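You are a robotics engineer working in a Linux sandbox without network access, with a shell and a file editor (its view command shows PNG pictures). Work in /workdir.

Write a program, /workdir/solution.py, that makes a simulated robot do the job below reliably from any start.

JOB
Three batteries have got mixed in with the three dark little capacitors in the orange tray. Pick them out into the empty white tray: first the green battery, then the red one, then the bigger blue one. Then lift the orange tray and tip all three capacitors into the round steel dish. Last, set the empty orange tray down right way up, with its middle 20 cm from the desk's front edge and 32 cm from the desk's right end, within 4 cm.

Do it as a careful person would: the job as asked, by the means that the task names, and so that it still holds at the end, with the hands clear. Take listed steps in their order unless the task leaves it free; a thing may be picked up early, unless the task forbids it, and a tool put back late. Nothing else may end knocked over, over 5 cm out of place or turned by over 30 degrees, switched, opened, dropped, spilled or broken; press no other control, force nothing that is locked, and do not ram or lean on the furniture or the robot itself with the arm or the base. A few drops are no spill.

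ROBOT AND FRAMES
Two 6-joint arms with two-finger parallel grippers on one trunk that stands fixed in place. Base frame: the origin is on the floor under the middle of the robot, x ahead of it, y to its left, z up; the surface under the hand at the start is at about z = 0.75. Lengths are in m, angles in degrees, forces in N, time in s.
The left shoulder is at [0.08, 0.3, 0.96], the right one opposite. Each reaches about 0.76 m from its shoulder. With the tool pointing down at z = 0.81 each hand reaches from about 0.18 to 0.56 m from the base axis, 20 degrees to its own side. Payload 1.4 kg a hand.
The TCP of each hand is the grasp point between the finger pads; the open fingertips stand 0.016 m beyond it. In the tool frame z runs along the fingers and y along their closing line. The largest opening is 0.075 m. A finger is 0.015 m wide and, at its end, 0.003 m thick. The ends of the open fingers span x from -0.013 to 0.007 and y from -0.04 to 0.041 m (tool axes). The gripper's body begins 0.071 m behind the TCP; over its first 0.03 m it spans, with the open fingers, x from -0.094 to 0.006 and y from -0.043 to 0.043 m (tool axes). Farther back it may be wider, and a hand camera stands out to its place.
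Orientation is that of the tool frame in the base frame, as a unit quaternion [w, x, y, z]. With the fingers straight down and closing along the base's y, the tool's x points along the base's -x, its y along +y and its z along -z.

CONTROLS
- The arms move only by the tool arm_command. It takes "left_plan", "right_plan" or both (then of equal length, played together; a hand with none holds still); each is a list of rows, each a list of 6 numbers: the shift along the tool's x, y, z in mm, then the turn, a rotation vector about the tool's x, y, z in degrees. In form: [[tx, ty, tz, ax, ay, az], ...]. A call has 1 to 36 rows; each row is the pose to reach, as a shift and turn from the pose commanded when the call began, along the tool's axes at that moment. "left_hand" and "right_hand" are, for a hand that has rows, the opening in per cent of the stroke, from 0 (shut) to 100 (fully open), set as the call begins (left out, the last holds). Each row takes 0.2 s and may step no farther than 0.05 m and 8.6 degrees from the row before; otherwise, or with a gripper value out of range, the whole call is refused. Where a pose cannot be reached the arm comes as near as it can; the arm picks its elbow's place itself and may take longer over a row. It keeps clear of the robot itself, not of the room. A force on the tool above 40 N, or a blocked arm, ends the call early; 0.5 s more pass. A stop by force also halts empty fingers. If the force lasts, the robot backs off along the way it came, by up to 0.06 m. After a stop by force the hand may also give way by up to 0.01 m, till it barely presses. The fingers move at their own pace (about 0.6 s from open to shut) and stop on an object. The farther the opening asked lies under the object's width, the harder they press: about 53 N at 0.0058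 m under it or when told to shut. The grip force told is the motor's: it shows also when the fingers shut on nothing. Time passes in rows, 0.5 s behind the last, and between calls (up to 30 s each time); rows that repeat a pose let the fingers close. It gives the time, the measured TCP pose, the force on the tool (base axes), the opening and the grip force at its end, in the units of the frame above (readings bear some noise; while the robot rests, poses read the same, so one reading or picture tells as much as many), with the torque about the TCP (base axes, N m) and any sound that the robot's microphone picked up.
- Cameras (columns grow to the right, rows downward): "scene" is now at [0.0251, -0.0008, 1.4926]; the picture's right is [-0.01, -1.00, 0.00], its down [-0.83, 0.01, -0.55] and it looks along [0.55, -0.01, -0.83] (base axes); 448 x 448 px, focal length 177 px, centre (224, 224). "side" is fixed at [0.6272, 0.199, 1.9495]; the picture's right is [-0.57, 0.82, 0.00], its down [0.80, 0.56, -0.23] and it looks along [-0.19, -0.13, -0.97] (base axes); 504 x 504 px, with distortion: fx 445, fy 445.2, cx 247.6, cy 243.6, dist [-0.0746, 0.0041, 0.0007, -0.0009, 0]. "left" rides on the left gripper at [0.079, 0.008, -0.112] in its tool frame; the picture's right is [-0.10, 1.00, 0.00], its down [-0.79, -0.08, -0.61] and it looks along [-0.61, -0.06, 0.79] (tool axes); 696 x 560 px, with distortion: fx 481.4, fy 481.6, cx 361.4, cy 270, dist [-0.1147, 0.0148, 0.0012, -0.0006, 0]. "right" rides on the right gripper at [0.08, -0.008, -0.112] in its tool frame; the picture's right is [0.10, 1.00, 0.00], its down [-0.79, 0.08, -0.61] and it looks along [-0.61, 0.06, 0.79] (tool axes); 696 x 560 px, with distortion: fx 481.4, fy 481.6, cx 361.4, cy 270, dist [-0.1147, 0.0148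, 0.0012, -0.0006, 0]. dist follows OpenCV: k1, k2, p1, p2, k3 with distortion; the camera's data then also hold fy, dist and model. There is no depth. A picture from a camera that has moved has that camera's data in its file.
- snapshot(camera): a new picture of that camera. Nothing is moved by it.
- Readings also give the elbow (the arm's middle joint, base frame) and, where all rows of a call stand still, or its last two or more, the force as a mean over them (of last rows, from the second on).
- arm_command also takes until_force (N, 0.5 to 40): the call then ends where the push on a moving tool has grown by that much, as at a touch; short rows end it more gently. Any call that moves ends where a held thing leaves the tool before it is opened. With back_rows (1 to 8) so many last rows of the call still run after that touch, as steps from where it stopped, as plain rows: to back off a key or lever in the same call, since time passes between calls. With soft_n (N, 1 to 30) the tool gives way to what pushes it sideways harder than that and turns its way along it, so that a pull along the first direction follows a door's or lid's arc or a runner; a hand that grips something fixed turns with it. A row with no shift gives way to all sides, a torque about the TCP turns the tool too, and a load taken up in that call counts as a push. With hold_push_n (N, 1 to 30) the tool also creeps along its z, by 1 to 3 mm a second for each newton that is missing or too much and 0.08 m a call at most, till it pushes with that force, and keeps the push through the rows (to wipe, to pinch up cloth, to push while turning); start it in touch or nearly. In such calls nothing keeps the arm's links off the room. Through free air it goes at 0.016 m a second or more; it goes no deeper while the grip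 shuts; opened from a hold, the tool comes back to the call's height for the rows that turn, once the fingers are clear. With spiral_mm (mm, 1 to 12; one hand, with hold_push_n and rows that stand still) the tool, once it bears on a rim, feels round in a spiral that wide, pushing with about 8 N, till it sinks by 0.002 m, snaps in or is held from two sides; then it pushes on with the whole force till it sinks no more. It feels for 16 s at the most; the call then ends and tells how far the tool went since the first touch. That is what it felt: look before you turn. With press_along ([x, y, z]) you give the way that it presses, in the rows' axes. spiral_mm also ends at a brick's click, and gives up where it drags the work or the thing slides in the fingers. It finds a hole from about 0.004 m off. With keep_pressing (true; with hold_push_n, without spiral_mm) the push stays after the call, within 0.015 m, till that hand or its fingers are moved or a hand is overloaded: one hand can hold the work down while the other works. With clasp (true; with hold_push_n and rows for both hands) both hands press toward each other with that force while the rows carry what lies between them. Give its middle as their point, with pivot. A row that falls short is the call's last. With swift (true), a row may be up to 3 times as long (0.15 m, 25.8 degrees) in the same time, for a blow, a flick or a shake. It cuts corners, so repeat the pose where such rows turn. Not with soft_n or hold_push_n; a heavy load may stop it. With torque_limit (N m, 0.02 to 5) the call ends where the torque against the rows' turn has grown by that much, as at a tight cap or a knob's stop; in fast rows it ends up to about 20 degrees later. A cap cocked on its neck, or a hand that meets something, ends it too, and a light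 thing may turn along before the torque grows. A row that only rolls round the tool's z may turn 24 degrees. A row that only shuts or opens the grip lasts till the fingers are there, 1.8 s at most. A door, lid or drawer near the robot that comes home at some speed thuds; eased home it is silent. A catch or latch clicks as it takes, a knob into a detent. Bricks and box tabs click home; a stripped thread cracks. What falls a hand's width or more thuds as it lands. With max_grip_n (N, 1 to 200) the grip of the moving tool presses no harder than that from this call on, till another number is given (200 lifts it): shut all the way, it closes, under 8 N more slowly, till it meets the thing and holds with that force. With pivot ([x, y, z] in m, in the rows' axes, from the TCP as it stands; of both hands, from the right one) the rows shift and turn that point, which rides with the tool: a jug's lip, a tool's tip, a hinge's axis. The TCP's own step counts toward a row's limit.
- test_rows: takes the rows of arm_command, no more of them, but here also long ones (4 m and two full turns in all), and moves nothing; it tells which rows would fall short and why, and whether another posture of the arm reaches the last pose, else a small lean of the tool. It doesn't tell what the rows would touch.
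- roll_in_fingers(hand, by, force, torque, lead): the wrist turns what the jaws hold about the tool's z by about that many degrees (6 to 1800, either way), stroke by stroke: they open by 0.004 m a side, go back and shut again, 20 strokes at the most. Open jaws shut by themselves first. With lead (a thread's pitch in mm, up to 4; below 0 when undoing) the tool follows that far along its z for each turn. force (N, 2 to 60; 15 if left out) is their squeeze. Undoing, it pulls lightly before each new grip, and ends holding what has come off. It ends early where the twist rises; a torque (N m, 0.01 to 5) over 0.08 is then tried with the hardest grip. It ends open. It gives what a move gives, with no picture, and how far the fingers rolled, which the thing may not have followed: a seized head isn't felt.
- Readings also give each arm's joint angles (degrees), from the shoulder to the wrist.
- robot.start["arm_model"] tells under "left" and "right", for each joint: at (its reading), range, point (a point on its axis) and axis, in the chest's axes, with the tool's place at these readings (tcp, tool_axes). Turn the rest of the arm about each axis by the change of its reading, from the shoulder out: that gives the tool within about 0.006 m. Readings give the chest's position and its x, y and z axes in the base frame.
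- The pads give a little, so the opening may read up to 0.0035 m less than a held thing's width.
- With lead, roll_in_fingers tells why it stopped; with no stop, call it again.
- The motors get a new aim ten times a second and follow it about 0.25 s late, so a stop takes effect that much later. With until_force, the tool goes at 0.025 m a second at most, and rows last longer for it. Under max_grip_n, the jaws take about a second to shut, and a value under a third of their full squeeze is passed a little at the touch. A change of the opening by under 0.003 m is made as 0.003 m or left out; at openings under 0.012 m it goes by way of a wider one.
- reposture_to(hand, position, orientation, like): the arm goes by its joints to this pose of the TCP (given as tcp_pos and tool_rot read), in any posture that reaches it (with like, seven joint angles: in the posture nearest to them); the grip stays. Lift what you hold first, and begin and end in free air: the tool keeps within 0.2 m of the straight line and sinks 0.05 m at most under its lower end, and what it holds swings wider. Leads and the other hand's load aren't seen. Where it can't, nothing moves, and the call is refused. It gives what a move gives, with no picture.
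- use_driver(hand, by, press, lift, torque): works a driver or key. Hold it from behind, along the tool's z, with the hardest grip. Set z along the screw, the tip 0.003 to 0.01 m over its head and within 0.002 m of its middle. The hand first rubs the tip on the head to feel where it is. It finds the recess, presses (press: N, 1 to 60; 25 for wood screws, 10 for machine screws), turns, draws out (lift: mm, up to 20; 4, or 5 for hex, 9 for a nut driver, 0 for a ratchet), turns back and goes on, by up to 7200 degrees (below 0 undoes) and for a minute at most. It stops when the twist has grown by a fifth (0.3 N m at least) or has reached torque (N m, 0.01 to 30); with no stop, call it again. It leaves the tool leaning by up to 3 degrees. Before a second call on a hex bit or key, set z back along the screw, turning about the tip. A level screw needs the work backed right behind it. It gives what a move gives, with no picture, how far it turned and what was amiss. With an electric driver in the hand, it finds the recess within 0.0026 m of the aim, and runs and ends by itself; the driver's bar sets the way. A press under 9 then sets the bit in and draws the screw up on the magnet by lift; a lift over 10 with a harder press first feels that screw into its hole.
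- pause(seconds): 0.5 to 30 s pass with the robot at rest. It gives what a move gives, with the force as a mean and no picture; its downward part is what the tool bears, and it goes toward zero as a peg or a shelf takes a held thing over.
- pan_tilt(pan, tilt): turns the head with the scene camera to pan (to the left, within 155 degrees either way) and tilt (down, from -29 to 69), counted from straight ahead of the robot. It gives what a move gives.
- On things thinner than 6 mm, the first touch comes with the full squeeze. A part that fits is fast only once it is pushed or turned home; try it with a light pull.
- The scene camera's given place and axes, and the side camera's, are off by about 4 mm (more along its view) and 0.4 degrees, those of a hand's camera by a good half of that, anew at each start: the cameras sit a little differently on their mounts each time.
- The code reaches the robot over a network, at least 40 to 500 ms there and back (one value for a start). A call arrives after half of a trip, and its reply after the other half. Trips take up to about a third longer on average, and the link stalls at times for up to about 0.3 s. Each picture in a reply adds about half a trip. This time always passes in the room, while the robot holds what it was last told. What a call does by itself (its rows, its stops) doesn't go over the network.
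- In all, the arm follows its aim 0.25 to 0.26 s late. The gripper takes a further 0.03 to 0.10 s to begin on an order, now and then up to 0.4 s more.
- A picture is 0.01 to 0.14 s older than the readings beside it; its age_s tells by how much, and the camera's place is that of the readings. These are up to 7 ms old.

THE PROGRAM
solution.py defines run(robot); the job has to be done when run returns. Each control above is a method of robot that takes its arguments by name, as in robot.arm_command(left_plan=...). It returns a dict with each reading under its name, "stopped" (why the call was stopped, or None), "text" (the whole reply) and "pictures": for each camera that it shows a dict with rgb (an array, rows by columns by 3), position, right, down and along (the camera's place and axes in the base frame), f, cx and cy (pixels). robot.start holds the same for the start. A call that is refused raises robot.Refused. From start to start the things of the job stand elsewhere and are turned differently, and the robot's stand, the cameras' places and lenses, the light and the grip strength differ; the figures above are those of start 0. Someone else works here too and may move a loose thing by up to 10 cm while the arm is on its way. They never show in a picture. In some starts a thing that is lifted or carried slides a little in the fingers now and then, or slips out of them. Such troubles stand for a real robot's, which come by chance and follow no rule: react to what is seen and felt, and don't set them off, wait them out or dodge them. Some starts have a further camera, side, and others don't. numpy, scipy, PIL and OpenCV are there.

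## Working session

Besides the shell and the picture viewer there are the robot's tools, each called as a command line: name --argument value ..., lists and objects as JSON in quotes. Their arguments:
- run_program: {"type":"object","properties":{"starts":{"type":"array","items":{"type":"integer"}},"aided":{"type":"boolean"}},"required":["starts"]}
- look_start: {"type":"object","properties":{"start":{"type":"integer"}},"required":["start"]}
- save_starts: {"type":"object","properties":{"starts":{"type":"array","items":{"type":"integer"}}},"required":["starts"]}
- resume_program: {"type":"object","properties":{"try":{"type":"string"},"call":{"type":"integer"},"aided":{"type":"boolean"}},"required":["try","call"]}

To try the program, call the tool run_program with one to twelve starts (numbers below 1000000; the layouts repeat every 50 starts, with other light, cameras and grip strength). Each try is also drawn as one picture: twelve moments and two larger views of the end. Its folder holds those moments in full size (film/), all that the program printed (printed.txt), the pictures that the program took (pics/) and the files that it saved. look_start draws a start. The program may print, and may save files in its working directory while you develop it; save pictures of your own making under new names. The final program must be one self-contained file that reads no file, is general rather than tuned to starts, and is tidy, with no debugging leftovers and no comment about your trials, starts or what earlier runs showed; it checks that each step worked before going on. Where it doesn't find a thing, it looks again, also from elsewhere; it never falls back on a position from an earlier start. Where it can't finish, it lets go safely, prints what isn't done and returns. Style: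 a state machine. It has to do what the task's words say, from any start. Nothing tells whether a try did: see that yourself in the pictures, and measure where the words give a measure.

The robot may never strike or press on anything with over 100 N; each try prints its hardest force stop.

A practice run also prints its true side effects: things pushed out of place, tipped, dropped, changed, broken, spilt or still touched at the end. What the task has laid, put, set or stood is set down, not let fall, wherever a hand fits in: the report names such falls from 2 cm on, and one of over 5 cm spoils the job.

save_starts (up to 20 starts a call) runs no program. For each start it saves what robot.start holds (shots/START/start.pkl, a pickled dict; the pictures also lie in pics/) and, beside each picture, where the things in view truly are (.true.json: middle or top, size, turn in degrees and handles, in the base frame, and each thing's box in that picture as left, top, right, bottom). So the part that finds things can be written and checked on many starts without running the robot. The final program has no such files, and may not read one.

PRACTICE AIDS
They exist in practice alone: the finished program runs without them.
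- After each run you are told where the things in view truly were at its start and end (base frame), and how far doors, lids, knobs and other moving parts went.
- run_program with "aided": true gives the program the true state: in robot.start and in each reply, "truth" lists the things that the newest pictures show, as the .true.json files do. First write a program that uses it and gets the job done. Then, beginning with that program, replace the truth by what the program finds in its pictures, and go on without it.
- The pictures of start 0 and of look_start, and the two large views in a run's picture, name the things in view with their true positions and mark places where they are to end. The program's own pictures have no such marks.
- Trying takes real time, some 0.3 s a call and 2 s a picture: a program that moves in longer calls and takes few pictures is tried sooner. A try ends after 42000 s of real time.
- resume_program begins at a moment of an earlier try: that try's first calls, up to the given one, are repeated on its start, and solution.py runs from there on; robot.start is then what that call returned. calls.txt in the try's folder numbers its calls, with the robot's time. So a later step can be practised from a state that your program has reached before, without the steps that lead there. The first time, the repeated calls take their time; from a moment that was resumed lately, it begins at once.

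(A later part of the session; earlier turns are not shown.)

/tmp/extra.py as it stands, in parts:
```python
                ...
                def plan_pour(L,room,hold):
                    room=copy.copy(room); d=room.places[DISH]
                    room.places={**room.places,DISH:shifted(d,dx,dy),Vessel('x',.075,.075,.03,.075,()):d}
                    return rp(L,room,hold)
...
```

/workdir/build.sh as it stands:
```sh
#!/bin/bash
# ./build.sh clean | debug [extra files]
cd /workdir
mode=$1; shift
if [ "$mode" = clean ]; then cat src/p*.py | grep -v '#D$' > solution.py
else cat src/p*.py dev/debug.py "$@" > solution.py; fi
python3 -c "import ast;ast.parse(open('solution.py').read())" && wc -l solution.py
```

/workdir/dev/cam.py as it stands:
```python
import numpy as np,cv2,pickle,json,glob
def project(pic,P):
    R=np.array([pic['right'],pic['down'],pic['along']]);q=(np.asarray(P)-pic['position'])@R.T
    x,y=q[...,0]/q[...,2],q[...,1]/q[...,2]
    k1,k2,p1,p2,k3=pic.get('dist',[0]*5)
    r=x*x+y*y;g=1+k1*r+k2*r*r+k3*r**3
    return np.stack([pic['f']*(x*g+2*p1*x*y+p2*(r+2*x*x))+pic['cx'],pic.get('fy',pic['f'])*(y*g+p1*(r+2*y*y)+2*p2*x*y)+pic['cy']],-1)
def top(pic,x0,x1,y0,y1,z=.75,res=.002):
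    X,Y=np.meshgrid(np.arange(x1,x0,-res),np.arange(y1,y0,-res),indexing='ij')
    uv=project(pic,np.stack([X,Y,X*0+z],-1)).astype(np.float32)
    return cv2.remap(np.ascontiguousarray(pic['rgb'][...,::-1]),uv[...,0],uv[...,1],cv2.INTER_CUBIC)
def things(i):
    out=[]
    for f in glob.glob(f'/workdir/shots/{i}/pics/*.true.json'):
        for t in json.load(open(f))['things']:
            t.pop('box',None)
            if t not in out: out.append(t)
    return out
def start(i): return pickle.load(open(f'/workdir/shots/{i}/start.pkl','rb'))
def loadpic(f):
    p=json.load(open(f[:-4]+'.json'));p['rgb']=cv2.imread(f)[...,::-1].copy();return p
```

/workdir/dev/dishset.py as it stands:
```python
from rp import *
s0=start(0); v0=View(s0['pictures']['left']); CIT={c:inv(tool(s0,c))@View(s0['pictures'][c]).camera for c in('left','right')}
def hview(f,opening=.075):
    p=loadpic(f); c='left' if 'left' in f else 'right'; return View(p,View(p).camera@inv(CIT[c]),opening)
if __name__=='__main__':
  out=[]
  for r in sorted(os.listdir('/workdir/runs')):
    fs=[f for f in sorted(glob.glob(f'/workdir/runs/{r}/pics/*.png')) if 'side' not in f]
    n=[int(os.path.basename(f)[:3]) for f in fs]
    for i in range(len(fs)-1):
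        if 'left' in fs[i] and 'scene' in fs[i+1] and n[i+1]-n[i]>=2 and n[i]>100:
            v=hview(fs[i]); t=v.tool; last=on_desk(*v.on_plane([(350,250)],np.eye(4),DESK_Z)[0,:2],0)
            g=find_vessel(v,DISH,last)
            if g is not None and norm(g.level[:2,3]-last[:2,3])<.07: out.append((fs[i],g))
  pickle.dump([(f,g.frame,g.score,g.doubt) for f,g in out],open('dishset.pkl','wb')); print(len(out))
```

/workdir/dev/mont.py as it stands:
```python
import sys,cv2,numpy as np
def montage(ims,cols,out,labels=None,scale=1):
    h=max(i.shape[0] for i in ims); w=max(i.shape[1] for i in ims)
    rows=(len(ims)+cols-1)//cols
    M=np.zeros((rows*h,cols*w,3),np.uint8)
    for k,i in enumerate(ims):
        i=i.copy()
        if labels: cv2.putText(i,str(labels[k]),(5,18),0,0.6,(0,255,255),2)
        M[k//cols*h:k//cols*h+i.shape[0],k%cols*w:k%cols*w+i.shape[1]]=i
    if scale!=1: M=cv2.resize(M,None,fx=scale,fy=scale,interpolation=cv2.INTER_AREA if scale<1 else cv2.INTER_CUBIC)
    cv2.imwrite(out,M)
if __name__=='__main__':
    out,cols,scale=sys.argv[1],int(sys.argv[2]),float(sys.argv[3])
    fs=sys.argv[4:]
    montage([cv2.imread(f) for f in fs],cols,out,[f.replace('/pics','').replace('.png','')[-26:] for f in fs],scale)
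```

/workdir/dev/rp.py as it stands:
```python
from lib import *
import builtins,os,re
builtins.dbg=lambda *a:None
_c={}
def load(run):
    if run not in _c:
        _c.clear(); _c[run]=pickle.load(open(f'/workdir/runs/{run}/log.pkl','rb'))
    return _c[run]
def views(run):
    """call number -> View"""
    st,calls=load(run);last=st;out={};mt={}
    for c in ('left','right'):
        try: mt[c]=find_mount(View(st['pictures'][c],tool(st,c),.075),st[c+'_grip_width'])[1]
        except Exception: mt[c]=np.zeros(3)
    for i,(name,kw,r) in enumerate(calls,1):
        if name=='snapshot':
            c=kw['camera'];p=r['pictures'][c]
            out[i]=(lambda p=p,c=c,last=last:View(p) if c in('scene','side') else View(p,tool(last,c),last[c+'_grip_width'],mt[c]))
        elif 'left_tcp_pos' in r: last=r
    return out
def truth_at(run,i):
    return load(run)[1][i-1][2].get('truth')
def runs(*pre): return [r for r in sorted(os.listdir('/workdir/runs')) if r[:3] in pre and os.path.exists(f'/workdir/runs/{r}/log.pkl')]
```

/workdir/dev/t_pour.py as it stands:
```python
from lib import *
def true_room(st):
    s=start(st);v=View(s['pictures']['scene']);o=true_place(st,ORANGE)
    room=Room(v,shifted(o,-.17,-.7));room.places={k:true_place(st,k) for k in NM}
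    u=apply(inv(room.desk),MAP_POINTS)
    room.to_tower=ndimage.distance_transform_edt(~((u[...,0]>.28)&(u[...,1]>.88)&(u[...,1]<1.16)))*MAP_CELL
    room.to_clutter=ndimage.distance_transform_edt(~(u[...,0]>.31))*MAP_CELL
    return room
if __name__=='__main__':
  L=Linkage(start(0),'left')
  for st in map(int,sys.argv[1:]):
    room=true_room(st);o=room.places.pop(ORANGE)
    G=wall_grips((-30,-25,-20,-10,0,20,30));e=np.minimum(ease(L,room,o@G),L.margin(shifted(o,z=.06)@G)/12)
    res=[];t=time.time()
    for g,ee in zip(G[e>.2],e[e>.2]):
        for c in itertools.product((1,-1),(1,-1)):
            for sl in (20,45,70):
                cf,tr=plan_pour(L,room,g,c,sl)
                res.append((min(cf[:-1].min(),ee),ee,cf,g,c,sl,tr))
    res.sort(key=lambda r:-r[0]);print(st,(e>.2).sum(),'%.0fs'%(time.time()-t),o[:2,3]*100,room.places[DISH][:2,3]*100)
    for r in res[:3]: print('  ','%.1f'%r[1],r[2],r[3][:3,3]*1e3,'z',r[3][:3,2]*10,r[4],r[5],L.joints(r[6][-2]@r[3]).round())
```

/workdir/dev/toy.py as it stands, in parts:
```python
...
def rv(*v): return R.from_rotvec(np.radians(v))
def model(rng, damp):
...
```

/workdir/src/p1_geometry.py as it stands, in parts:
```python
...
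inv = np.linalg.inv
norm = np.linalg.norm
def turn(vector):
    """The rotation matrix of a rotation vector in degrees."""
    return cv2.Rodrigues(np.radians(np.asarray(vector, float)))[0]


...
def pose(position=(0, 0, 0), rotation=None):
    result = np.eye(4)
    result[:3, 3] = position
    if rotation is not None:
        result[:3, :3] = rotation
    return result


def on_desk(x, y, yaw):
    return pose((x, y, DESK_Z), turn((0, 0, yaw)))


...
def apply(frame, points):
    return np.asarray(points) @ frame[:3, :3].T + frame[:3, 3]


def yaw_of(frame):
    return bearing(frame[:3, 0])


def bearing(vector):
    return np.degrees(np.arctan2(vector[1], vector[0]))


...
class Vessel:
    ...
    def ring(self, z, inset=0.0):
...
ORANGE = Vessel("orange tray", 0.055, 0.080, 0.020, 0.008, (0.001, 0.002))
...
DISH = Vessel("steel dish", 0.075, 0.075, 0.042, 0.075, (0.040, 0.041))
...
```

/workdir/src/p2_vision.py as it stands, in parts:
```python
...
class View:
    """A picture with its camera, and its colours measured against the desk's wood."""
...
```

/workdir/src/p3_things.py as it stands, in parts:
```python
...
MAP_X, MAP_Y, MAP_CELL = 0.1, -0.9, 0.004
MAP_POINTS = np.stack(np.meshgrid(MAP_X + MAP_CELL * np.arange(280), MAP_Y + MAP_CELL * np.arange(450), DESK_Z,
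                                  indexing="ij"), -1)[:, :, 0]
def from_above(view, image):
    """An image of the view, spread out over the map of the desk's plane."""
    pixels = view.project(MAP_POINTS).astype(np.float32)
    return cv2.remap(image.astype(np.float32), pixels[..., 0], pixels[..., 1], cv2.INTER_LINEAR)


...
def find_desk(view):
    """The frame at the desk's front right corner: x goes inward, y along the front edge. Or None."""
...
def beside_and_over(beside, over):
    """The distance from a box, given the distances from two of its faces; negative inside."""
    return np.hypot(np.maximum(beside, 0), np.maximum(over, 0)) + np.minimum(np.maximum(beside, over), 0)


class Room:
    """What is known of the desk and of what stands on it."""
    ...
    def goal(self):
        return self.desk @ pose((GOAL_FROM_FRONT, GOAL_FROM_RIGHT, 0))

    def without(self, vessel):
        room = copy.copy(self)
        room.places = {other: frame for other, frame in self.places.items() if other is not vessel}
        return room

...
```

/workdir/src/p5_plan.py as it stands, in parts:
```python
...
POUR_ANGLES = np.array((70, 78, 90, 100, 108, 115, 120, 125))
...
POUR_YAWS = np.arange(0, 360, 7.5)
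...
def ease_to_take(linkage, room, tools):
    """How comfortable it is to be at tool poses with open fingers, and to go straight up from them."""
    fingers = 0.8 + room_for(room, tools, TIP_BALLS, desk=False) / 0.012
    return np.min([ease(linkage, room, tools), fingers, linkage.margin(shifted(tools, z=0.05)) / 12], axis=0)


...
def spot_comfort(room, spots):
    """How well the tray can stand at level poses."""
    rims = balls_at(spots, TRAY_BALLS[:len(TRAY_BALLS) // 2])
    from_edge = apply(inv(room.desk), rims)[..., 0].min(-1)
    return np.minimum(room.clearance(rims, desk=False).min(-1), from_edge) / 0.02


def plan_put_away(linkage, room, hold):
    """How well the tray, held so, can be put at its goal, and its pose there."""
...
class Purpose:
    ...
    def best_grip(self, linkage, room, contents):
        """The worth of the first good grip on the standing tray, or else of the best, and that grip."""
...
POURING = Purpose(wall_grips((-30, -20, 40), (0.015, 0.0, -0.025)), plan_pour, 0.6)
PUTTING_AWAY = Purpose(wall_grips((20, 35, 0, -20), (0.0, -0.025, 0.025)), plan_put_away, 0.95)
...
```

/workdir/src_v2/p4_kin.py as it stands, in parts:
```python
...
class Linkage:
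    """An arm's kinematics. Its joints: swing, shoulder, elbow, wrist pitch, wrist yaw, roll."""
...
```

View /workdir/dev/m1.png

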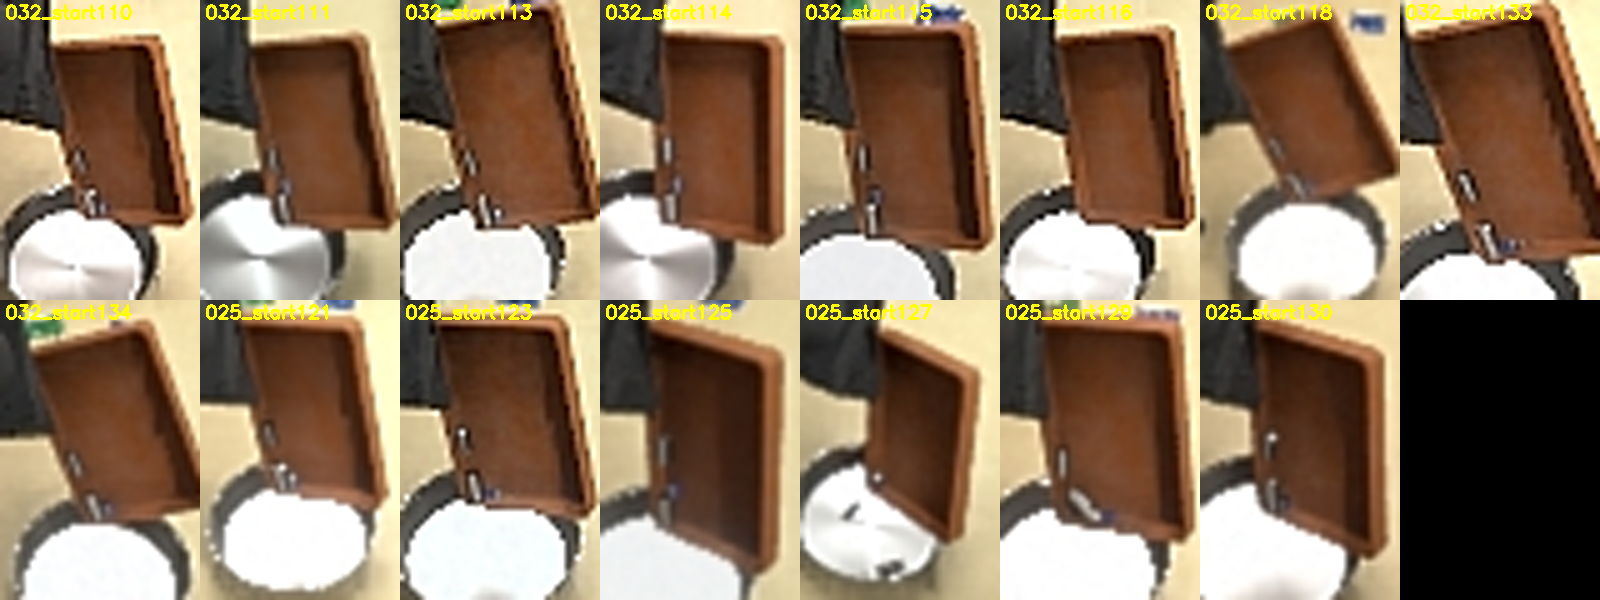

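```bash
cd /workdir/dev && R=../runs/032_start113/pics; ls $R | grep png | tr '\n' ' ' | tail -c 200; python3 mont.py m1.png 3 0.7 $R/147_right.png $R/149_right.png $R/157_right.png $R/161_scene.png $R/132_right.png $R/160_scene.png; tail -22 ../runs/032_start113/calls.txt | tr '\n' ';'
```

```text
eft.png 104_left.png 105_scene.png 108_scene.png 115_left.png 123_left.png 125_left.png 128_scene.png 130_right.png 132_right.png 147_right.png 149_right.png 157_right.png 160_scene.png 161_scene.png 112 177.2 s arm_command;113 178.2 s arm_command;114 179.2 s arm_command;115 180.2 s arm_command;116 181.2 s arm_command;117 182.2 s arm_command;118 183.2 s arm_command;119 184.8 s arm_command;120 186.4 s arm_command;121 186.6 s snapshot;122 191.8 s arm_command;123 191.8 s snapshot;124 193.4 s arm_command;125 195.2 s arm_command;126 196.2 s arm_command;127 197.8 s arm_command;128 199.4 s arm_command;129 202.4 s arm_command;130 202.5 s snapshot;131 206.3 s arm_command;132 206.4 s snapshot;133 207.0 s snapshot;
```

View /workdir/dev/m1.png

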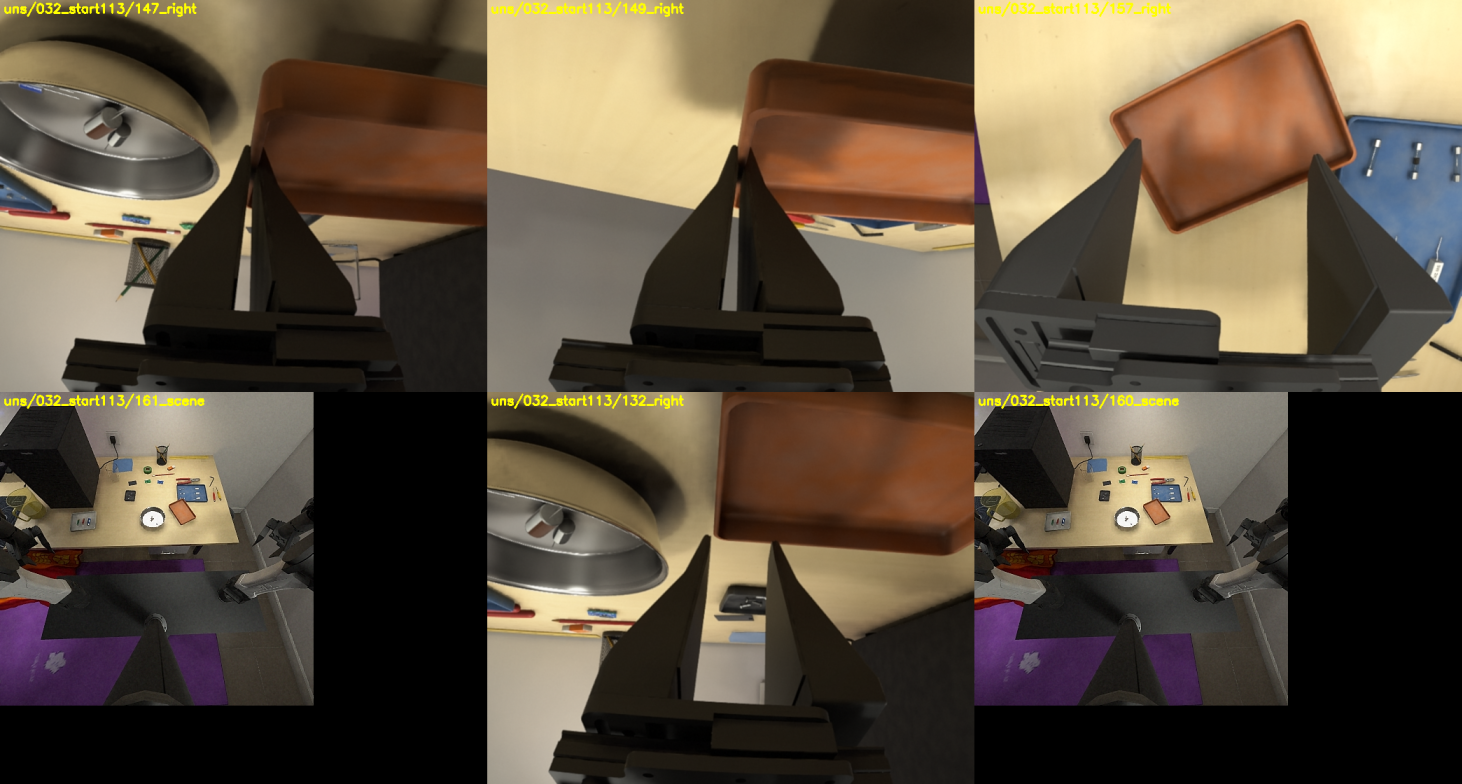

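```bash
cd /workdir/dev && cat > t113.py <<'E'
from dishset import *
import json
v=View(loadpic('/workdir/runs/032_start113/pics/000_scene.png'))
fs=sorted(glob.glob('/workdir/runs/032_start113/pics/*scene.png')); print([f[-13:] for f in fs])
v=View(loadpic(fs[1])); room=Room(v,find_desk(v)); print('goal',room.goal[:2,3]*1e3,yaw_of(room.goal),{k.name:p[:2,3]*1e3 for k,p in room.places.items()})
del room.places[ORANGE]
end=on_desk(.573,-.185,-153); print('end clearance',spot_comfort(room,end[None])*20)
print('by yaw',[ (y,int(spot_comfort(room,(room.goal@pose(rotation=turn((0,0,y))))[None])[0]*20)) for y in range(0,180,15)])
L=Linkage(start(13),'right')
for g in PUTTING_AWAY.grips:
    w,spot=plan_put_away(L,room,g)
    if w>0 and abs(g[1,3])>.06: print(g[:3,3]*1e3,g[:3,2].round(2)*100,round(w,2),spot[:2,3]*1e3,round(yaw_of(spot)),spot_comfort(room,spot[None])*20, ease_to_take(L,room,(spot@g)[None]))
im=np.clip(from_above(v,v.rgb[...,::-1]),0,255).astype(np.uint8); im[room.to_clutter==0]//=2; im[room.to_clutter==0,2]=200
im=cv2.resize(im,None,fx=6,fy=6,interpolation=cv2.INTER_NEAREST)
cv2.polylines(im,[((apply(end,ORANGE.ring(0))[:,1::-1]-(MAP_Y,MAP_X))/MAP_CELL*6+3).astype(np.int32)],True,(255,0,0),1)
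cv2.imwrite('m1.png',im[380:1100,600:1500][::-1,::-1])
E
./py t113.py
```

```text
['000_scene.png', '004_scene.png', '105_scene.png', '108_scene.png', '128_scene.png', '160_scene.png', '161_scene.png']
goal [ 564.1 -174.3] 0.2864765102770556 {'orange tray': array([531.5, 210.4]), 'white tray': array([537.6, 438.8]), 'steel dish': array([531.6,   9.1])}
end clearance [24.]
by yaw [(0, 28), (15, 31), (30, 20), (45, 14), (60, 21), (75, 36), (90, 40), (105, 28), (120, 24), (135, 25), (150, 15), (165, 17)]
[-6.  78.5 21.1] [ 34.   0. -94.] 0.9 [ 564.1 -174.3] 30 [20.2] [2.3]
[ -6.  -78.5  21.1] [ 34.   0. -94.] 1.0 [ 564.1 -174.3] 0 [28.7] [3.6]
[  6.  -78.5  21.1] [-34.   0. -94.] 0.9 [ 564.1 -174.3] -150 [20.2] [2.3]
[ 6.  78.5 21.1] [-34.   0. -94.] 1.0 [ 564.1 -174.3] -180 [28.7] [3.6]
[-31.   78.5  21.1] [ 34.   0. -94.] 0.95 [ 564.1 -174.3] 15 [31.] [1.8]
[-31.  -78.5  21.1] [ 34.   0. -94.] 1.0 [ 564.1 -174.3] 0 [28.7] [4.]
[ 31.  -78.5  21.1] [-34.   0. -94.] 0.95 [ 564.1 -174.3] -165 [31.] [1.8]
[31.  78.5 21.1] [-34.   0. -94.] 1.0 [ 564.1 -174.3] -180 [28.7] [4.]
[19.  78.5 21.1] [ 34.   0. -94.] 0.89 [ 564.1 -174.3] 30 [20.2] [1.]
[ 19.  -78.5  21.1] [ 34.   0. -94.] 1.0 [ 564.1 -174.3] 0 [28.7] [2.5]
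[-19.  -78.5  21.1] [-34.   0. -94.] 0.89 [ 564.1 -174.3] -150 [20.2] [1.]
[-19.   78.5  21.1] [-34.   0. -94.] 1.0 [ 564.1 -174.3] -180 [28.7] [2.5]
[-8.5 78.5 20.5] [ 57.   0. -82.] 0.95 [ 564.1 -174.3] 15 [31.] [1.1]
[ -8.5 -78.5  20.5] [ 57.   0. -82.] 1.0 [ 564.1 -174.3] 0 [28.7] [2.3]
[  8.5 -78.5  20.5] [-57.   0. -82.] 0.95 [ 564.1 -174.3] -165 [31.] [1.1]
[ 8.5 78.5 20.5] [-57.   0. -82.] 1.0 [ 564.1 -174.3] -180 [28.7] [2.3]
[-33.5  78.5  20.5] [ 57.   0. -82.] 0.95 [ 564.1 -174.3] 15 [31.] [2.2]
[-33.5 -78.5  20.5] [ 57.   0. -82.] 1.0 [ 564.1 -174.3] 0 [28.7] [2.3]
[ 33.5 -78.5  20.5] [-57.   0. -82.] 0.95 [ 564.1 -174.3] -165 [31.] [2.2]
[33.5 78.5 20.5] [-57.   0. -82.] 1.0 [ 564.1 -174.3] -180 [28.7] [2.3]
[16.5 78.5 20.5] [ 57.   0. -82.] 0.9 [ 564.1 -174.3] 30 [20.2] [1.3]
[ 16.5 -78.5  20.5] [ 57.   0. -82.] 1.0 [ 564.1 -174.3] 0 [28.7] [2.3]
[-16.5 -78.5  20.5] [-57.   0. -82.] 0.9 [ 564.1 -174.3] -150 [20.2] [1.3]
[-16.5  78.5  20.5] [-57.   0. -82.] 1.0 [ 564.1 -174.3] -180 [28.7] [2.3]
[-2.  78.5 20. ] [   0.    0. -100.] 0.8 [ 564.1 -174.3] 60 [21.5] [1.6]
[ -2.  -78.5  20. ] [   0.    0. -100.] 0.85 [ 564.1 -174.3] -45 [25.9] [2.]
[  2.  -78.5  20. ] [  -0.    0. -100.] 0.8 [ 564.1 -174.3] -120 [21.5] [1.6]
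[ 2.  78.5 20. ] [  -0.    0. -100.] 0.85 [ 564.1 -174.3] 135 [25.9] [2.]
[-27.   78.5  20. ] [   0.    0. -100.] 0.8 [ 564.1 -174.3] 60 [21.5] [2.]
[-27.  -78.5  20. ] [   0.    0. -100.] 0.85 [ 564.1 -174.3] -45 [25.9] [2.3]
[ 27.  -78.5  20. ] [  -0.    0. -100.] 0.8 [ 564.1 -174.3] -120 [21.5] [2.]
[27.  78.5 20. ] [  -0.    0. -100.] 0.85 [ 564.1 -174.3] 135 [25.9] [2.3]
[23.  78.5 20. ] [   0.    0. -100.] 0.8 [ 564.1 -174.3] 120 [24.] [1.4]
[ 23.  -78.5  20. ] [   0.    0. -100.] 0.85 [ 564.1 -174.3] -45 [25.9] [1.6]
[-23.  -78.5  20. ] [  -0.    0. -100.] 0.8 [ 564.1 -174.3] -60 [24.] [1.4]
[-23.   78.5  20. ] [  -0.    0. -100.] 0.85 [ 564.1 -174.3] 135 [25.9] [1.6]
[ 2.2 78.5 22.5] [-34.   0. -94.] 0.8 [ 564.1 -174.3] 120 [24.] [1.8]
[  2.2 -78.5  22.5] [-34.   0. -94.] 0.8 [ 564.1 -174.3] -60 [24.] [1.]
[ -2.2 -78.5  22.5] [ 34.  -0. -94.] 0.8 [ 564.1 -174.3] -60 [24.] [1.8]
[-2.2 78.5 22.5] [ 34.  -0. -94.] 0.8 [ 564.1 -174.3] 120 [24.] [1.]
[-22.8  78.5  22.5] [-34.   0. -94.] 0.8 [ 564.1 -174.3] 120 [24.] [1.5]
[-22.8 -78.5  22.5] [-34.   0. -94.] 0.8 [ 564.1 -174.3] -60 [24.] [1.4]
[ 22.8 -78.5  22.5] [ 34.  -0. -94.] 0.8 [ 564.1 -174.3] -60 [24.] [1.5]
[22.8 78.5 22.5] [ 34.  -0. -94.] 0.8 [ 564.1 -174.3] 120 [24.] [1.4]
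```

View /workdir/dev/m1.png

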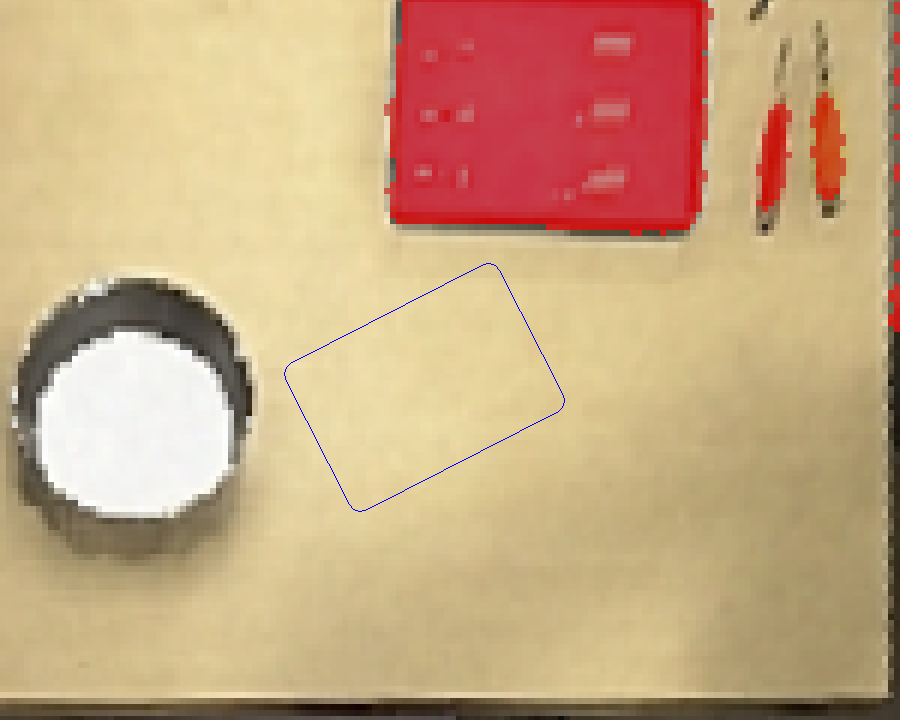

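```bash
cd /workdir/dev && python3 - <<'E'
import json,glob
d=json.load(open(glob.glob('/workdir/shots/13/pics/*scene*.true.json')[0])); d=d['things'] if isinstance(d,dict) and 'things' in d else d
for t in d:
    if t['name'] in('capacitor tray','battery tray','steel parts dish','parts tray','bare desk strip'): print({k:t[k] for k in t if k not in('box',)})
E
cat lib.py | head -40
cat > thead.py <<'E'
from dishset import *
import json
out=[]
for d in sorted(glob.glob('/workdir/runs/0[23][0-9]_*'))+sorted(glob.glob('/workdir/shots/*')):
    s=int(re.findall(r'\d+',d)[-1])
    if 'runs' in d and s<100: continue
    fs=sorted(glob.glob(d+'/pics/*scene.png'))
    if not fs or ('runs' in d and len(fs)<2): continue
    v=View(loadpic(fs[1] if 'runs' in d else fs[0])); desk=find_desk(v)
    if desk is None: continue
    room=Room(v,desk)
    T=json.load(open(glob.glob(f'/workdir/shots/{s%50}/pics/*scene*.true.json')[0])); T=T['things'] if isinstance(T,dict) else T
    T={t['name']:np.array(t.get('centre') or t.get('top')) for t in T}
    if ORANGE not in room.places or DISH not in room.places or 'capacitor tray' not in T or 'steel parts dish' not in T: continue
    e=[room.places[ORANGE][:2,3]-T['capacitor tray'][:2],room.places[DISH][:2,3]-T['steel parts dish'][:2],room.goal[:2,3]-T['capacitor tray'][:2]-(.03,-.38)]
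    out.append(np.ravel(e)*1e3)
    if s==113 or abs(out[-1]).max()>22: print(d[-14:],out[-1])
o=np.array(out); print(len(o),o.mean(0),o.std(0)); print('goal-dish',(o[:,4:]-o[:,2:4]).std(0))
E
./py thead.py
```

```text
{'name': 'battery tray', 'centre': [0.525, 0.427, 0.758], 'size': [0.13, 0.15, 0.016], 'yaw': -174.0, 'tilt': 0, 'foot_top_z': [0.75, 0.766]}
{'name': 'capacitor tray', 'centre': [0.52, 0.2, 0.76], 'size': [0.16, 0.11, 0.02], 'yaw': -90.0, 'tilt': 0, 'foot_top_z': [0.75, 0.77]}
{'name': 'steel parts dish', 'centre': [0.522, 0.0, 0.771], 'size': [0.15, 0.146, 0.042], 'yaw': -88.0, 'tilt': 0, 'foot_top_z': [0.75, 0.792]}
{'name': 'bare desk strip', 'top': [0.48, 0.07, 0.75], 'size': [1.1, 0.24], 'yaw': -90.0}
{'name': 'parts tray', 'centre': [0.735, -0.27, 0.758], 'size': [0.2, 0.15, 0.016], 'yaw': -92.0, 'tilt': 0, 'foot_top_z': [0.75, 0.766]}
import sys,pickle,glob,time
exec(''.join(open(f).read() for f in sorted(glob.glob('/workdir/src/p*.py'))))
from mont import montage
from fing import tool
from cam import things,start,loadpic
np.set_printoptions(precision=1,suppress=True,linewidth=200)
NM={ORANGE:'capacitor tray',WHITE:'battery tray',DISH:'steel parts dish'}
def true_place(st,ves):
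    t=[t for t in things(st) if t['name']==NM[ves]][0]
    return on_desk(*t['centre'][:2],t['yaw']+90*(ves is ORANGE))
def draw(v,sg=()):
    im=v.rgb[...,::-1].copy()
    for ves,fr in sg:
        for z in (0,ves.height): cv2.polylines(im,[(v.project(apply(fr,ves.ring(z)))*16).astype(np.int32)],True,(0,255,0),1,cv2.LINE_AA,4)
    return im
s/032_start113 [11.5 10.4  9.6  9.1 14.1  5.7]
kdir/shots/240 [ 3.8 -1.   0.5 -2.3  3.1 22.5]
kdir/shots/258 [-5.5 -7.7 -6.2 -3.7 -1.7 22. ]
rkdir/shots/58 [ 4.9  2.5 -0.4  2.   2.1 36.3]
orkdir/shots/8 [ 7.3  7.6  2.1  4.7  4.7 40.9]
138 [ 1.3  0.7 -1.6  1.   1.9 -2.1] [5.4 4.6 5.  4.2 4.9 8.8]
goal-dish [1.9 7.4]
```

```bash
cd /workdir && cat > solution.py <<'E'
import numpy as np
from scipy.spatial.transform import Rotation as R
def state(r):
    T=r.get('truth') or []
    tray=[t for t in T if t['name']=='capacitor tray'][0]
    c=np.array(sorted([[*t['centre'],t['yaw']] for t in T if t['name']=='capacitor'],key=lambda p:p[1]))
    rot=R.from_euler('z',-tray['yaw']-90,degrees=True)
    loc=rot.apply(c[:,:3]-tray['centre'])*1e3
    return np.c_[loc[:,:2],c[:,3]-tray['yaw']],tray
def run(robot):
    z=[0]*6
    r=robot.start; w,x,y,zz=r['left_tool_rot']; rot=R.from_quat((x,y,zz,w))
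    along=rot.inv().apply((0,1,0)); across=rot.inv().apply((1,0,0))
    def cmd(rows,**k): return robot.arm_command(left_plan=[list(map(float,q)) for q in rows],**k)
    cmd([np.r_[rot.inv().apply((0,0,1.5)),0,0,0]]*2)
    tilt=0;side=1
    for t in (0,3,-4,-7):
      for m in ('direct','slow','staged'):
        side=-side
        cmd([np.r_[across*side*5,along*(t-tilt)]]*3,left_hand=34,max_grip_n=200); tilt=t
        a,_=state(robot.snapshot(camera='left'))
        if m=='direct': r=cmd([z]*4,left_hand=0)
        if m=='slow':
            r=cmd([z]*10,left_hand=0,max_grip_n=3); w=r['left_grip_width'],r['left_grasp_force']; r=cmd([z]*2,left_hand=0,max_grip_n=200)
        if m=='staged':
            r=cmd([z]*3,left_hand=9); r=cmd([z]*3,left_hand=4.4); w=r['left_grip_width'],r['left_grasp_force']; r=cmd([z]*3,left_hand=0)
        b,tray=state(robot.snapshot(camera='left'))
        print(t,m,w if m!='direct' else '',r['left_grip_width'],r['left_grasp_force'],'tray',tray['centre'],tray['tilt'],(b-a).round().astype(int).tolist() if a.shape==b.shape else (a,b))
        cmd([z]*3,left_hand=34)
E
```

```text
(no output)
```

resume_program --try "032_start116" --call 82 --aided true

```text
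start 116: the program ran to its end; ended at 209 s after 73 calls; force stops 0; side effects: none; picture: runs/036_start116/film.png
truly, at the start (base frame, m): small battery middle [0.505, 0.19, 0.759], turned 0.0 degrees; battery tray middle [0.503, 0.348, 0.758], turned 121.0 degrees; small battery middle [0.505, 0.15, 0.759], turned 0.0 degrees; aa battery middle [0.505, 0.11, 0.761], turned 0.0 degrees; capacitor tray middle [0.52, 0.15, 0.76], turned -90.0 degrees; steel parts dish middle [0.466, -0.028, 0.771], turned -83.0 degrees; capacitor middle [0.555, 0.199, 0.759], turned -90.0 degrees; capacitor middle [0.555, 0.114, 0.76], turned -90.0 degrees; bare desk strip top [0.48, 0.02, 0.75], turned -90.0 degrees; power resistor middle [0.686, -0.358, 0.758], turned -84.0 degrees; glass fuse middle [0.692, -0.252, 0.757], turned -98.0 degrees; power resistor middle [0.73, -0.36, 0.758], turned -89.0 degrees; blown fuse middle [0.732, -0.254, 0.757], turned -88.0 degrees; parts tray middle [0.735, -0.32, 0.758], turned -92.0 degrees; precision screwdriver middle [0.723, -0.471, 0.756], turned -6.0 degrees; case screw middle [0.702, 0.108, 0.756], turned 50.0 degrees
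truly, at the end (base frame, m): small battery middle [0.508, 0.384, 0.759], turned 1.0 degrees; battery tray middle [0.503, 0.348, 0.758], turned 121.0 degrees; capacitor tray middle [0.518, 0.149, 0.76], turned -89.0 degrees; steel parts dish middle [0.466, -0.028, 0.771], turned -83.0 degrees; capacitor middle [0.52, 0.167, 0.759], turned 21.0 degrees; capacitor middle [0.53, 0.114, 0.758], turned 46.0 degrees; capacitor middle [0.473, 0.114, 0.76], turned -90.0 degrees; bare desk strip top [0.48, 0.02, 0.75], turned -90.0 degrees; screw tray middle [0.725, 0.1, 0.756], turned -94.0 degrees; battery cover middle [0.85, 0.09, 0.752], turned -78.0 degrees; spare circuit board middle [0.86, -0.02, 0.754], turned -82.0 degrees; tumbler middle [0.9, 0.22, 0.796], turned -90.0 degrees
0 direct  0.0024 52.1 tray [0.511, 0.149, 0.76] 0 [[1, 0, 1], [1, 0, 5], [1, 0, 1]]
0 slow (0.0027, 6.7) 0.0027 6.7 tray [0.516, 0.149, 0.76] 0 [[-1, 0, 2], [-2, 0, 5], [-1, 0, 1]]
0 staged (0.0034, 1.1) 0.0024 51.9 tray [0.512, 0.149, 0.76] 0 [[1, 0, 0], [1, 0, 1], [1, 0, 0]]
3 direct  0.0017 52.7 tray [0.516, 0.149, 0.76] 0 [[0, 1, -1], [0, 0, -2], [-1, 1, 0]]
3 slow (0.0031, 6.2) 0.002 51.6 tray [0.512, 0.149, 0.76] 0 [[1, -1, -1], [0, 0, 1], [2, -1, -1]]
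3 staged (0.0034, 0.1) 0.002 51.9 tray [0.517, 0.149, 0.76] 0 [[-1, 1, 1], [-2, 1, 3], [-2, 1, 1]]
-4 direct  0.0024 51.8 tray [0.51, 0.15, 0.76] 0 [[0, -1, 0], [1, -1, -3], [1, -1, -3]]
-4 slow (0.0031, 5.7) 0.0024 51.9 tray [0.514, 0.15, 0.76] 0 [[-1, 0, 0], [-1, 0, 0], [-2, 0, 1]]
-4 staged (0.0037, 0.1) 0.0024 51.9 tray [0.512, 0.15, 0.76] 0 [[1, -1, 0], [0, 0, 0], [0, 0, 0]]
-7 direct  0.0024 52.1 tray [0.515, 0.15, 0.763] 3 [[-1, 1, 4], [0, 0, 3], [2, 0, -1]]
-7 slow (0.0031, 6.4) 0.0024 51.7 tray [0.51, 0.149, 0.763] 3 [[-79, -4, -4], [-7, -2, -9], [2, -4, -4]]
-7 staged (0.0034, 4.7) 0.0024 52.1 tray [0.517, 0.149, 0.764] 4 [[-1, 0, -1], [1, -1, 0], [2, 0, 1]]
```

```bash
cd /workdir/dev && cat > toy2.py <<'E'
from toy import model,rv,mujoco,np,Pool,time,sys
from scipy.ndimage import gaussian_filter1d as gf
def tray(cy,angle,slant,x,y,h):
    lip=np.array((.05,cy*.075,.02)); way=(np.sin(np.radians(slant)),cy*np.cos(np.radians(slant)))
    r=rv(0,angle,0)*rv(0,0,-np.degrees(np.arctan2(way[1],way[0])))
    return np.array((x,y*cy,.042+h))-r.apply(lip), r
def trial(a):
    seed,keys,damp,side=a
    rng=np.random.default_rng(seed); m=model(rng,damp); d=mujoco.MjData(m); cy=(1,-1)[seed%2]
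    keys=np.array(keys,float); keys[:,3:]/=1e3; keys[:,3:]+=rng.normal(0,.005,3); keys[:,2]+=rng.normal(0,4); keys[1:,1]+=rng.normal(0,3)
    T=np.cumsum(keys[:,0]); ts=np.arange(0,T[-1]+1.5,.02)
    P=gf(np.array([np.interp(ts,T,keys[:,k]) for k in range(1,6)]).T,4,axis=0,mode='nearest'); F=[tray(cy,*p) for p in P]
    p0,r0=F[0]
    for i,(dd,x,y) in enumerate(((.012,.035,-.036),(.009,.035,.049),(.007,.038,.009))):
        d.qpos[7+7*i:10+7*i]=p0+r0.apply((side*x+rng.normal(0,.002),y+rng.normal(0,.001),.0042+dd/2)); d.qpos[10+7*i:14+7*i]=(r0*rv(0,0,rng.normal(0,2))*rv(0,rng.uniform(-20,20),0)).as_quat()[[3,0,1,2]]
    top=np.zeros(3); wall=0; heap=None; early=0; peak=0; landed=np.zeros(3,bool)
    for (p,r),(p2,r2),key in zip(F,F[1:],P):
        d.qpos[:3]=p; d.qpos[3:7]=r.as_quat()[[3,0,1,2]]; d.qvel[:3]=(p2-p)/.02; d.qvel[3:6]=(r.inv()*r2).as_rotvec()/.02; d.qfrc_applied[2]=981
        mujoco.mj_step(m,d,20)
        q=d.xipos[2:5]; top=np.maximum(top,[np.linalg.norm(d.qvel[6+6*i:8+6*i]) for i in range(3)])
        if heap is None and key[0]>76: heap=q[:,2].max()-.014; early=(r.inv().apply(q-p)[:,2]>.03).any()
        landed|=q[:,2]<.03
        if landed.any(): peak=max(peak,q[landed,2].max())
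    pos=d.xipos[2:5]; rr=np.hypot(pos[:,0],pos[:,1]); loc=F[-1][1].inv().apply(pos-F[-1][0])
    intray=(abs(loc[:,0])<.055)&(abs(loc[:,1])<.08)&(loc[:,2]<.022)&(loc[:,2]>0)
    return np.r_[rr>.075,intray.sum(),top.max(),cy,peak*1e3,heap*1e3,early,rr.max()]
A=(70,78,90,100,108,115,120,125); LOW=(25,-4,-6,-6,-2,4,8,11)
def aside(s): return .4*(-50*np.cos(np.radians(s))+75*np.sin(np.radians(s)))
def style(slant,hs=LOW,x=-15,y=None,angles=A,pre=(),s0=None):
    y=aside(slant) if y is None else y
    k=[(0.5,0,slant if s0 is None else s0,x,y,70)]+[(t,a,s,x,y if len(q)==0 else q[0],h) for t,a,s,h,*q in pre]; last=k[-1][1]
    for i,(a,h) in enumerate(zip(angles,hs)):
        k.append((max(abs(a-last)/(15 if i==0 else 10)+.1,abs(k[-1][2]-slant)/15,abs(k[-1][5]-h)/50),a,slant,x,y,h)); last=a
        if i==0: k.append((1,a,slant,x,y,h))
    return k+[(.4,*k[-3][1:]),(.4,*k[-1][1:])]*2
def compare(styles,n=100,damps=(1,.4),side=-1,keep=None):
    with Pool(2) as p:
        for name,k in styles.items():
            s=f'{name:16s}'
            for damp in damps:
                r=np.array(p.map(trial,[(i,k,damp,side) for i in range(n)]))
                s+=f' |d{damp} out {int(r[:,:3].any(1).sum()):2d} {r[:,:3].sum(0).astype(int)} early {int(r[:,8].sum())} stay {int((r[:,3]>0).sum())} heap {np.percentile(r[:,7],(50,90)).round()} vh {np.percentile(r[:,4],(50,90)).round(2)} peak {np.percentile(r[:,6],(80,95)).round()}'
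                if keep is not None: keep.append(r)
            print(s,flush=True)
if __name__=='__main__':
    t=time.time()
    compare({'cur30':style(30),
     'pre0_30':style(30,pre=[(3.5,50,0,50)],s0=0),
     'pre0_15':style(15,pre=[(3.5,50,0,50),(2,55,30,40)],s0=0),
     'pre30_-25_5':style(5,pre=[(3.5,55,30,50),(3.5,55,-25,70)],s0=30,y=-35),
     'slant0':style(0,y=-50),
     },100); print(time.time()-t)
E
python3 toy2.py
```

```text
cur30            |d1 out  1 [0 1 0] early 1 stay 9 heap [105. 119.] vh [0.4  0.58] peak [29. 30.] |d0.4 out  0 [0 0 0] early 1 stay 1 heap [104. 119.] vh [0.43 0.62] peak [32. 37.]
pre0_30          |d1 out  2 [0 2 0] early 12 stay 2 heap [68. 90.] vh [0.44 0.57] peak [30. 30.] |d0.4 out  2 [0 1 1] early 8 stay 1 heap [65. 88.] vh [0.46 0.62] peak [30. 32.]
pre0_15          |d1 out 15 [ 0 11  5] early 1 stay 1 heap [59. 94.] vh [0.45 0.63] peak [29. 30.] |d0.4 out 14 [1 8 7] early 7 stay 0 heap [53. 90.] vh [0.45 0.66] peak [30. 31.]
Still running in the background as job /tmp/bash_jobs.1000/8f5c8a8024d6 (pid 12609).
```

```bash
tail -3 /tmp/bash_jobs.1000/8f5c8a8024d6/stdout; cd /workdir; sed -n 86,96p runs/032_start111/calls.txt | tr '\n' ';'
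```

```text
pre30_-25_5      |d1 out  0 [0 0 0] early 19 stay 0 heap [44. 66.] vh [0.55 0.69] peak [29. 30.] |d0.4 out  0 [0 0 0] early 8 stay 0 heap [40. 55.] vh [0.54 0.68] peak [30. 30.]
slant0           |d1 out  0 [0 0 0] early 8 stay 0 heap [ 59. 101.] vh [0.42 0.57] peak [30. 35.] |d0.4 out  0 [0 0 0] early 3 stay 1 heap [53. 99.] vh [0.41 0.61] peak [30. 34.]
847.9705247879028
86 127.0 s arm_command;87 127.2 s snapshot;88 127.6 s snapshot;89 135.2 s arm_command;90 135.4 s snapshot;91 142.6 s arm_command;92 145.4 s arm_command;93 148.3 s arm_command;94 158.4 s arm_command;95 158.7 s snapshot;96 160.5 s arm_command;
```

```bash
cd /workdir/dev && cat t_slant.py; cat ed.py
```

```text
from t_pour import *
import lib
from multiprocessing import Pool
def one(a):
    st,sl=a; lib.SLANTS=sl
    s=start(st);L=Linkage(s,'left')
    room=true_room(st);u=apply(inv(room.desk),MAP_POINTS)
    room.to_tower=beside_and_over(.275-u[...,0],.882-u[...,1])-.015
    w,g=POURING.best_grip(L,room,np.empty((0,3)))
    if g is None: return (-1,0,0,0)
    t=plan_pour(L,room.without(ORANGE),g)[1]; T=t[2]@inv(g)
    return w,len(t),int(np.flatnonzero([(x==g).all() for x in POURING.grips])[0]),round(np.degrees(np.arcsin(abs(T[2,0]))))
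if __name__=='__main__':
    with Pool(2) as p:
        for sl in eval(sys.argv[1]):
            t=time.time(); r=np.array(p.map(one,[(s,sl) for s in range(0,50)])); U=lambda c:dict(zip(*[x.tolist() for x in np.unique(c.astype(int),return_counts=True)]))
            print(sl,'worth pct',np.round(np.percentile(r[:,0],(0,4,10,25,50)),2).tolist(),'n',U(r[:,1]),'grips',U(r[:,2]),'slant',U(r[:,3]),'low',np.flatnonzero(r[:,0]<.5),round(time.time()-t),flush=True)
def sub(p,a,b):
    p='/workdir/src/'+[f for f in __import__('os').listdir('/workdir/src') if f.startswith(p)][0]
    s=open(p).read(); assert s.count(a)==1,(p,a,s.count(a)); open(p,'w').write(s.replace(a,b))
def span(p,a,z,b):
    p='/workdir/src/'+[f for f in __import__('os').listdir('/workdir/src') if f.startswith(p)][0]
    s=open(p).read(); assert s.count(a)==1,(p,a,s.count(a)); i=s.index(a); j=s.index(z,i); open(p,'w').write(s[:i]+b+s[j:])
```

```bash
cd /workdir && ./build.sh clean && md5sum solution.py && cd dev && cat > t_slant2.py <<'E'
from t_pour import *
import lib
from multiprocessing import Pool
def make(hs,x,share):
    def tipped_trays(dish, corner, slant):
        lip = np.array((corner[0] * (ORANGE.half_x - 0.005), corner[1] * (ORANGE.half_y - 0.005), ORANGE.height))
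        way = np.array((corner[0] * np.sin(np.radians(slant)), corner[1] * np.cos(np.radians(slant)), 0))
        upright = turn((0, 0, -bearing(way)))
        aside = share * (upright @ (lip*(1,0,0)))[1]
        trays = []
        for angle, height in zip(POUR_ANGLES, np.array(hs)/1e3):
            rotation = turn((0, angle, 0)) @ upright
            trays.append(pose((x/1e3, aside, DISH.height + height) - rotation @ lip, rotation))
        return np.array([on_desk(*dish[:2], yaw) for yaw in POUR_YAWS])[None] @ np.array(trays)[:, None]
    return tipped_trays
def one(a):
    st,(sl,*rest)=a; lib.SLANTS=(sl,); lib.tipped_trays=make(*rest)
    s=start(st);L=Linkage(s,'left')
    room=true_room(st);u=apply(inv(room.desk),MAP_POINTS)
    room.to_tower=beside_and_over(.275-u[...,0],.882-u[...,1])-.015
    w,g=POURING.best_grip(L,room,np.empty((0,3)))
    if g is None: return (-1,0,0,0)
    t=plan_pour(L,room.without(ORANGE),g)[1]; T=t[2]@inv(g)
    return w,len(t),int(np.flatnonzero([(x==g).all() for x in POURING.grips])[0]),round(np.degrees(np.arcsin(T[2,0]*np.sign(g[0,3]))))
if __name__=='__main__':
    with Pool(2) as p:
        for sl in eval(sys.argv[1]):
            t=time.time(); r=np.array(p.map(one,[(s,sl) for s in range(0,50)])); U=lambda c:dict(zip(*[x.tolist() for x in np.unique(c.astype(int),return_counts=True)]))
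            print(sl,'worth pct',np.round(np.percentile(r[:,0],(0,4,10,25,50)),2).tolist(),'n',U(r[:,1]),'grips',U(r[:,2]),'slant',U(r[:,3]),'low',np.flatnonzero(r[:,0]<.5),round(time.time()-t),flush=True)
E
timeout 550 ./py t_slant2.py "[(0,(25,8,6,6,6,8,10,11),-8,1),(10,(25,0,-2,-2,0,4,8,11),-8,.9),(20,(25,-4,-6,-6,-2,4,8,11),-12,.75)]"
```

```text
1651 solution.py
e2f2795cfc342a854fd2085ec03f30cd  solution.py
(0, (25, 8, 6, 6, 6, 8, 10, 11), -8, 1) worth pct [0.56, 0.65, 0.8, 0.8, 0.8] n {6: 1, 7: 21, 8: 28} grips {0: 45, 6: 2, 22: 2, 52: 1} slant {0: 50} low [] 8
(10, (25, 0, -2, -2, 0, 4, 8, 11), -8, 0.9) worth pct [0.51, 0.8, 0.8, 0.8, 0.8] n {7: 20, 8: 30} grips {0: 49, 44: 1} slant {-10: 49, 10: 1} low [] 8
(20, (25, -4, -6, -6, -2, 4, 8, 11), -12, 0.75) worth pct [-1.0, 0.8, 0.8, 0.8, 0.8] n {0: 1, 7: 22, 8: 27} grips {0: 50} slant {-20: 49, 0: 1} low [6] 8
```

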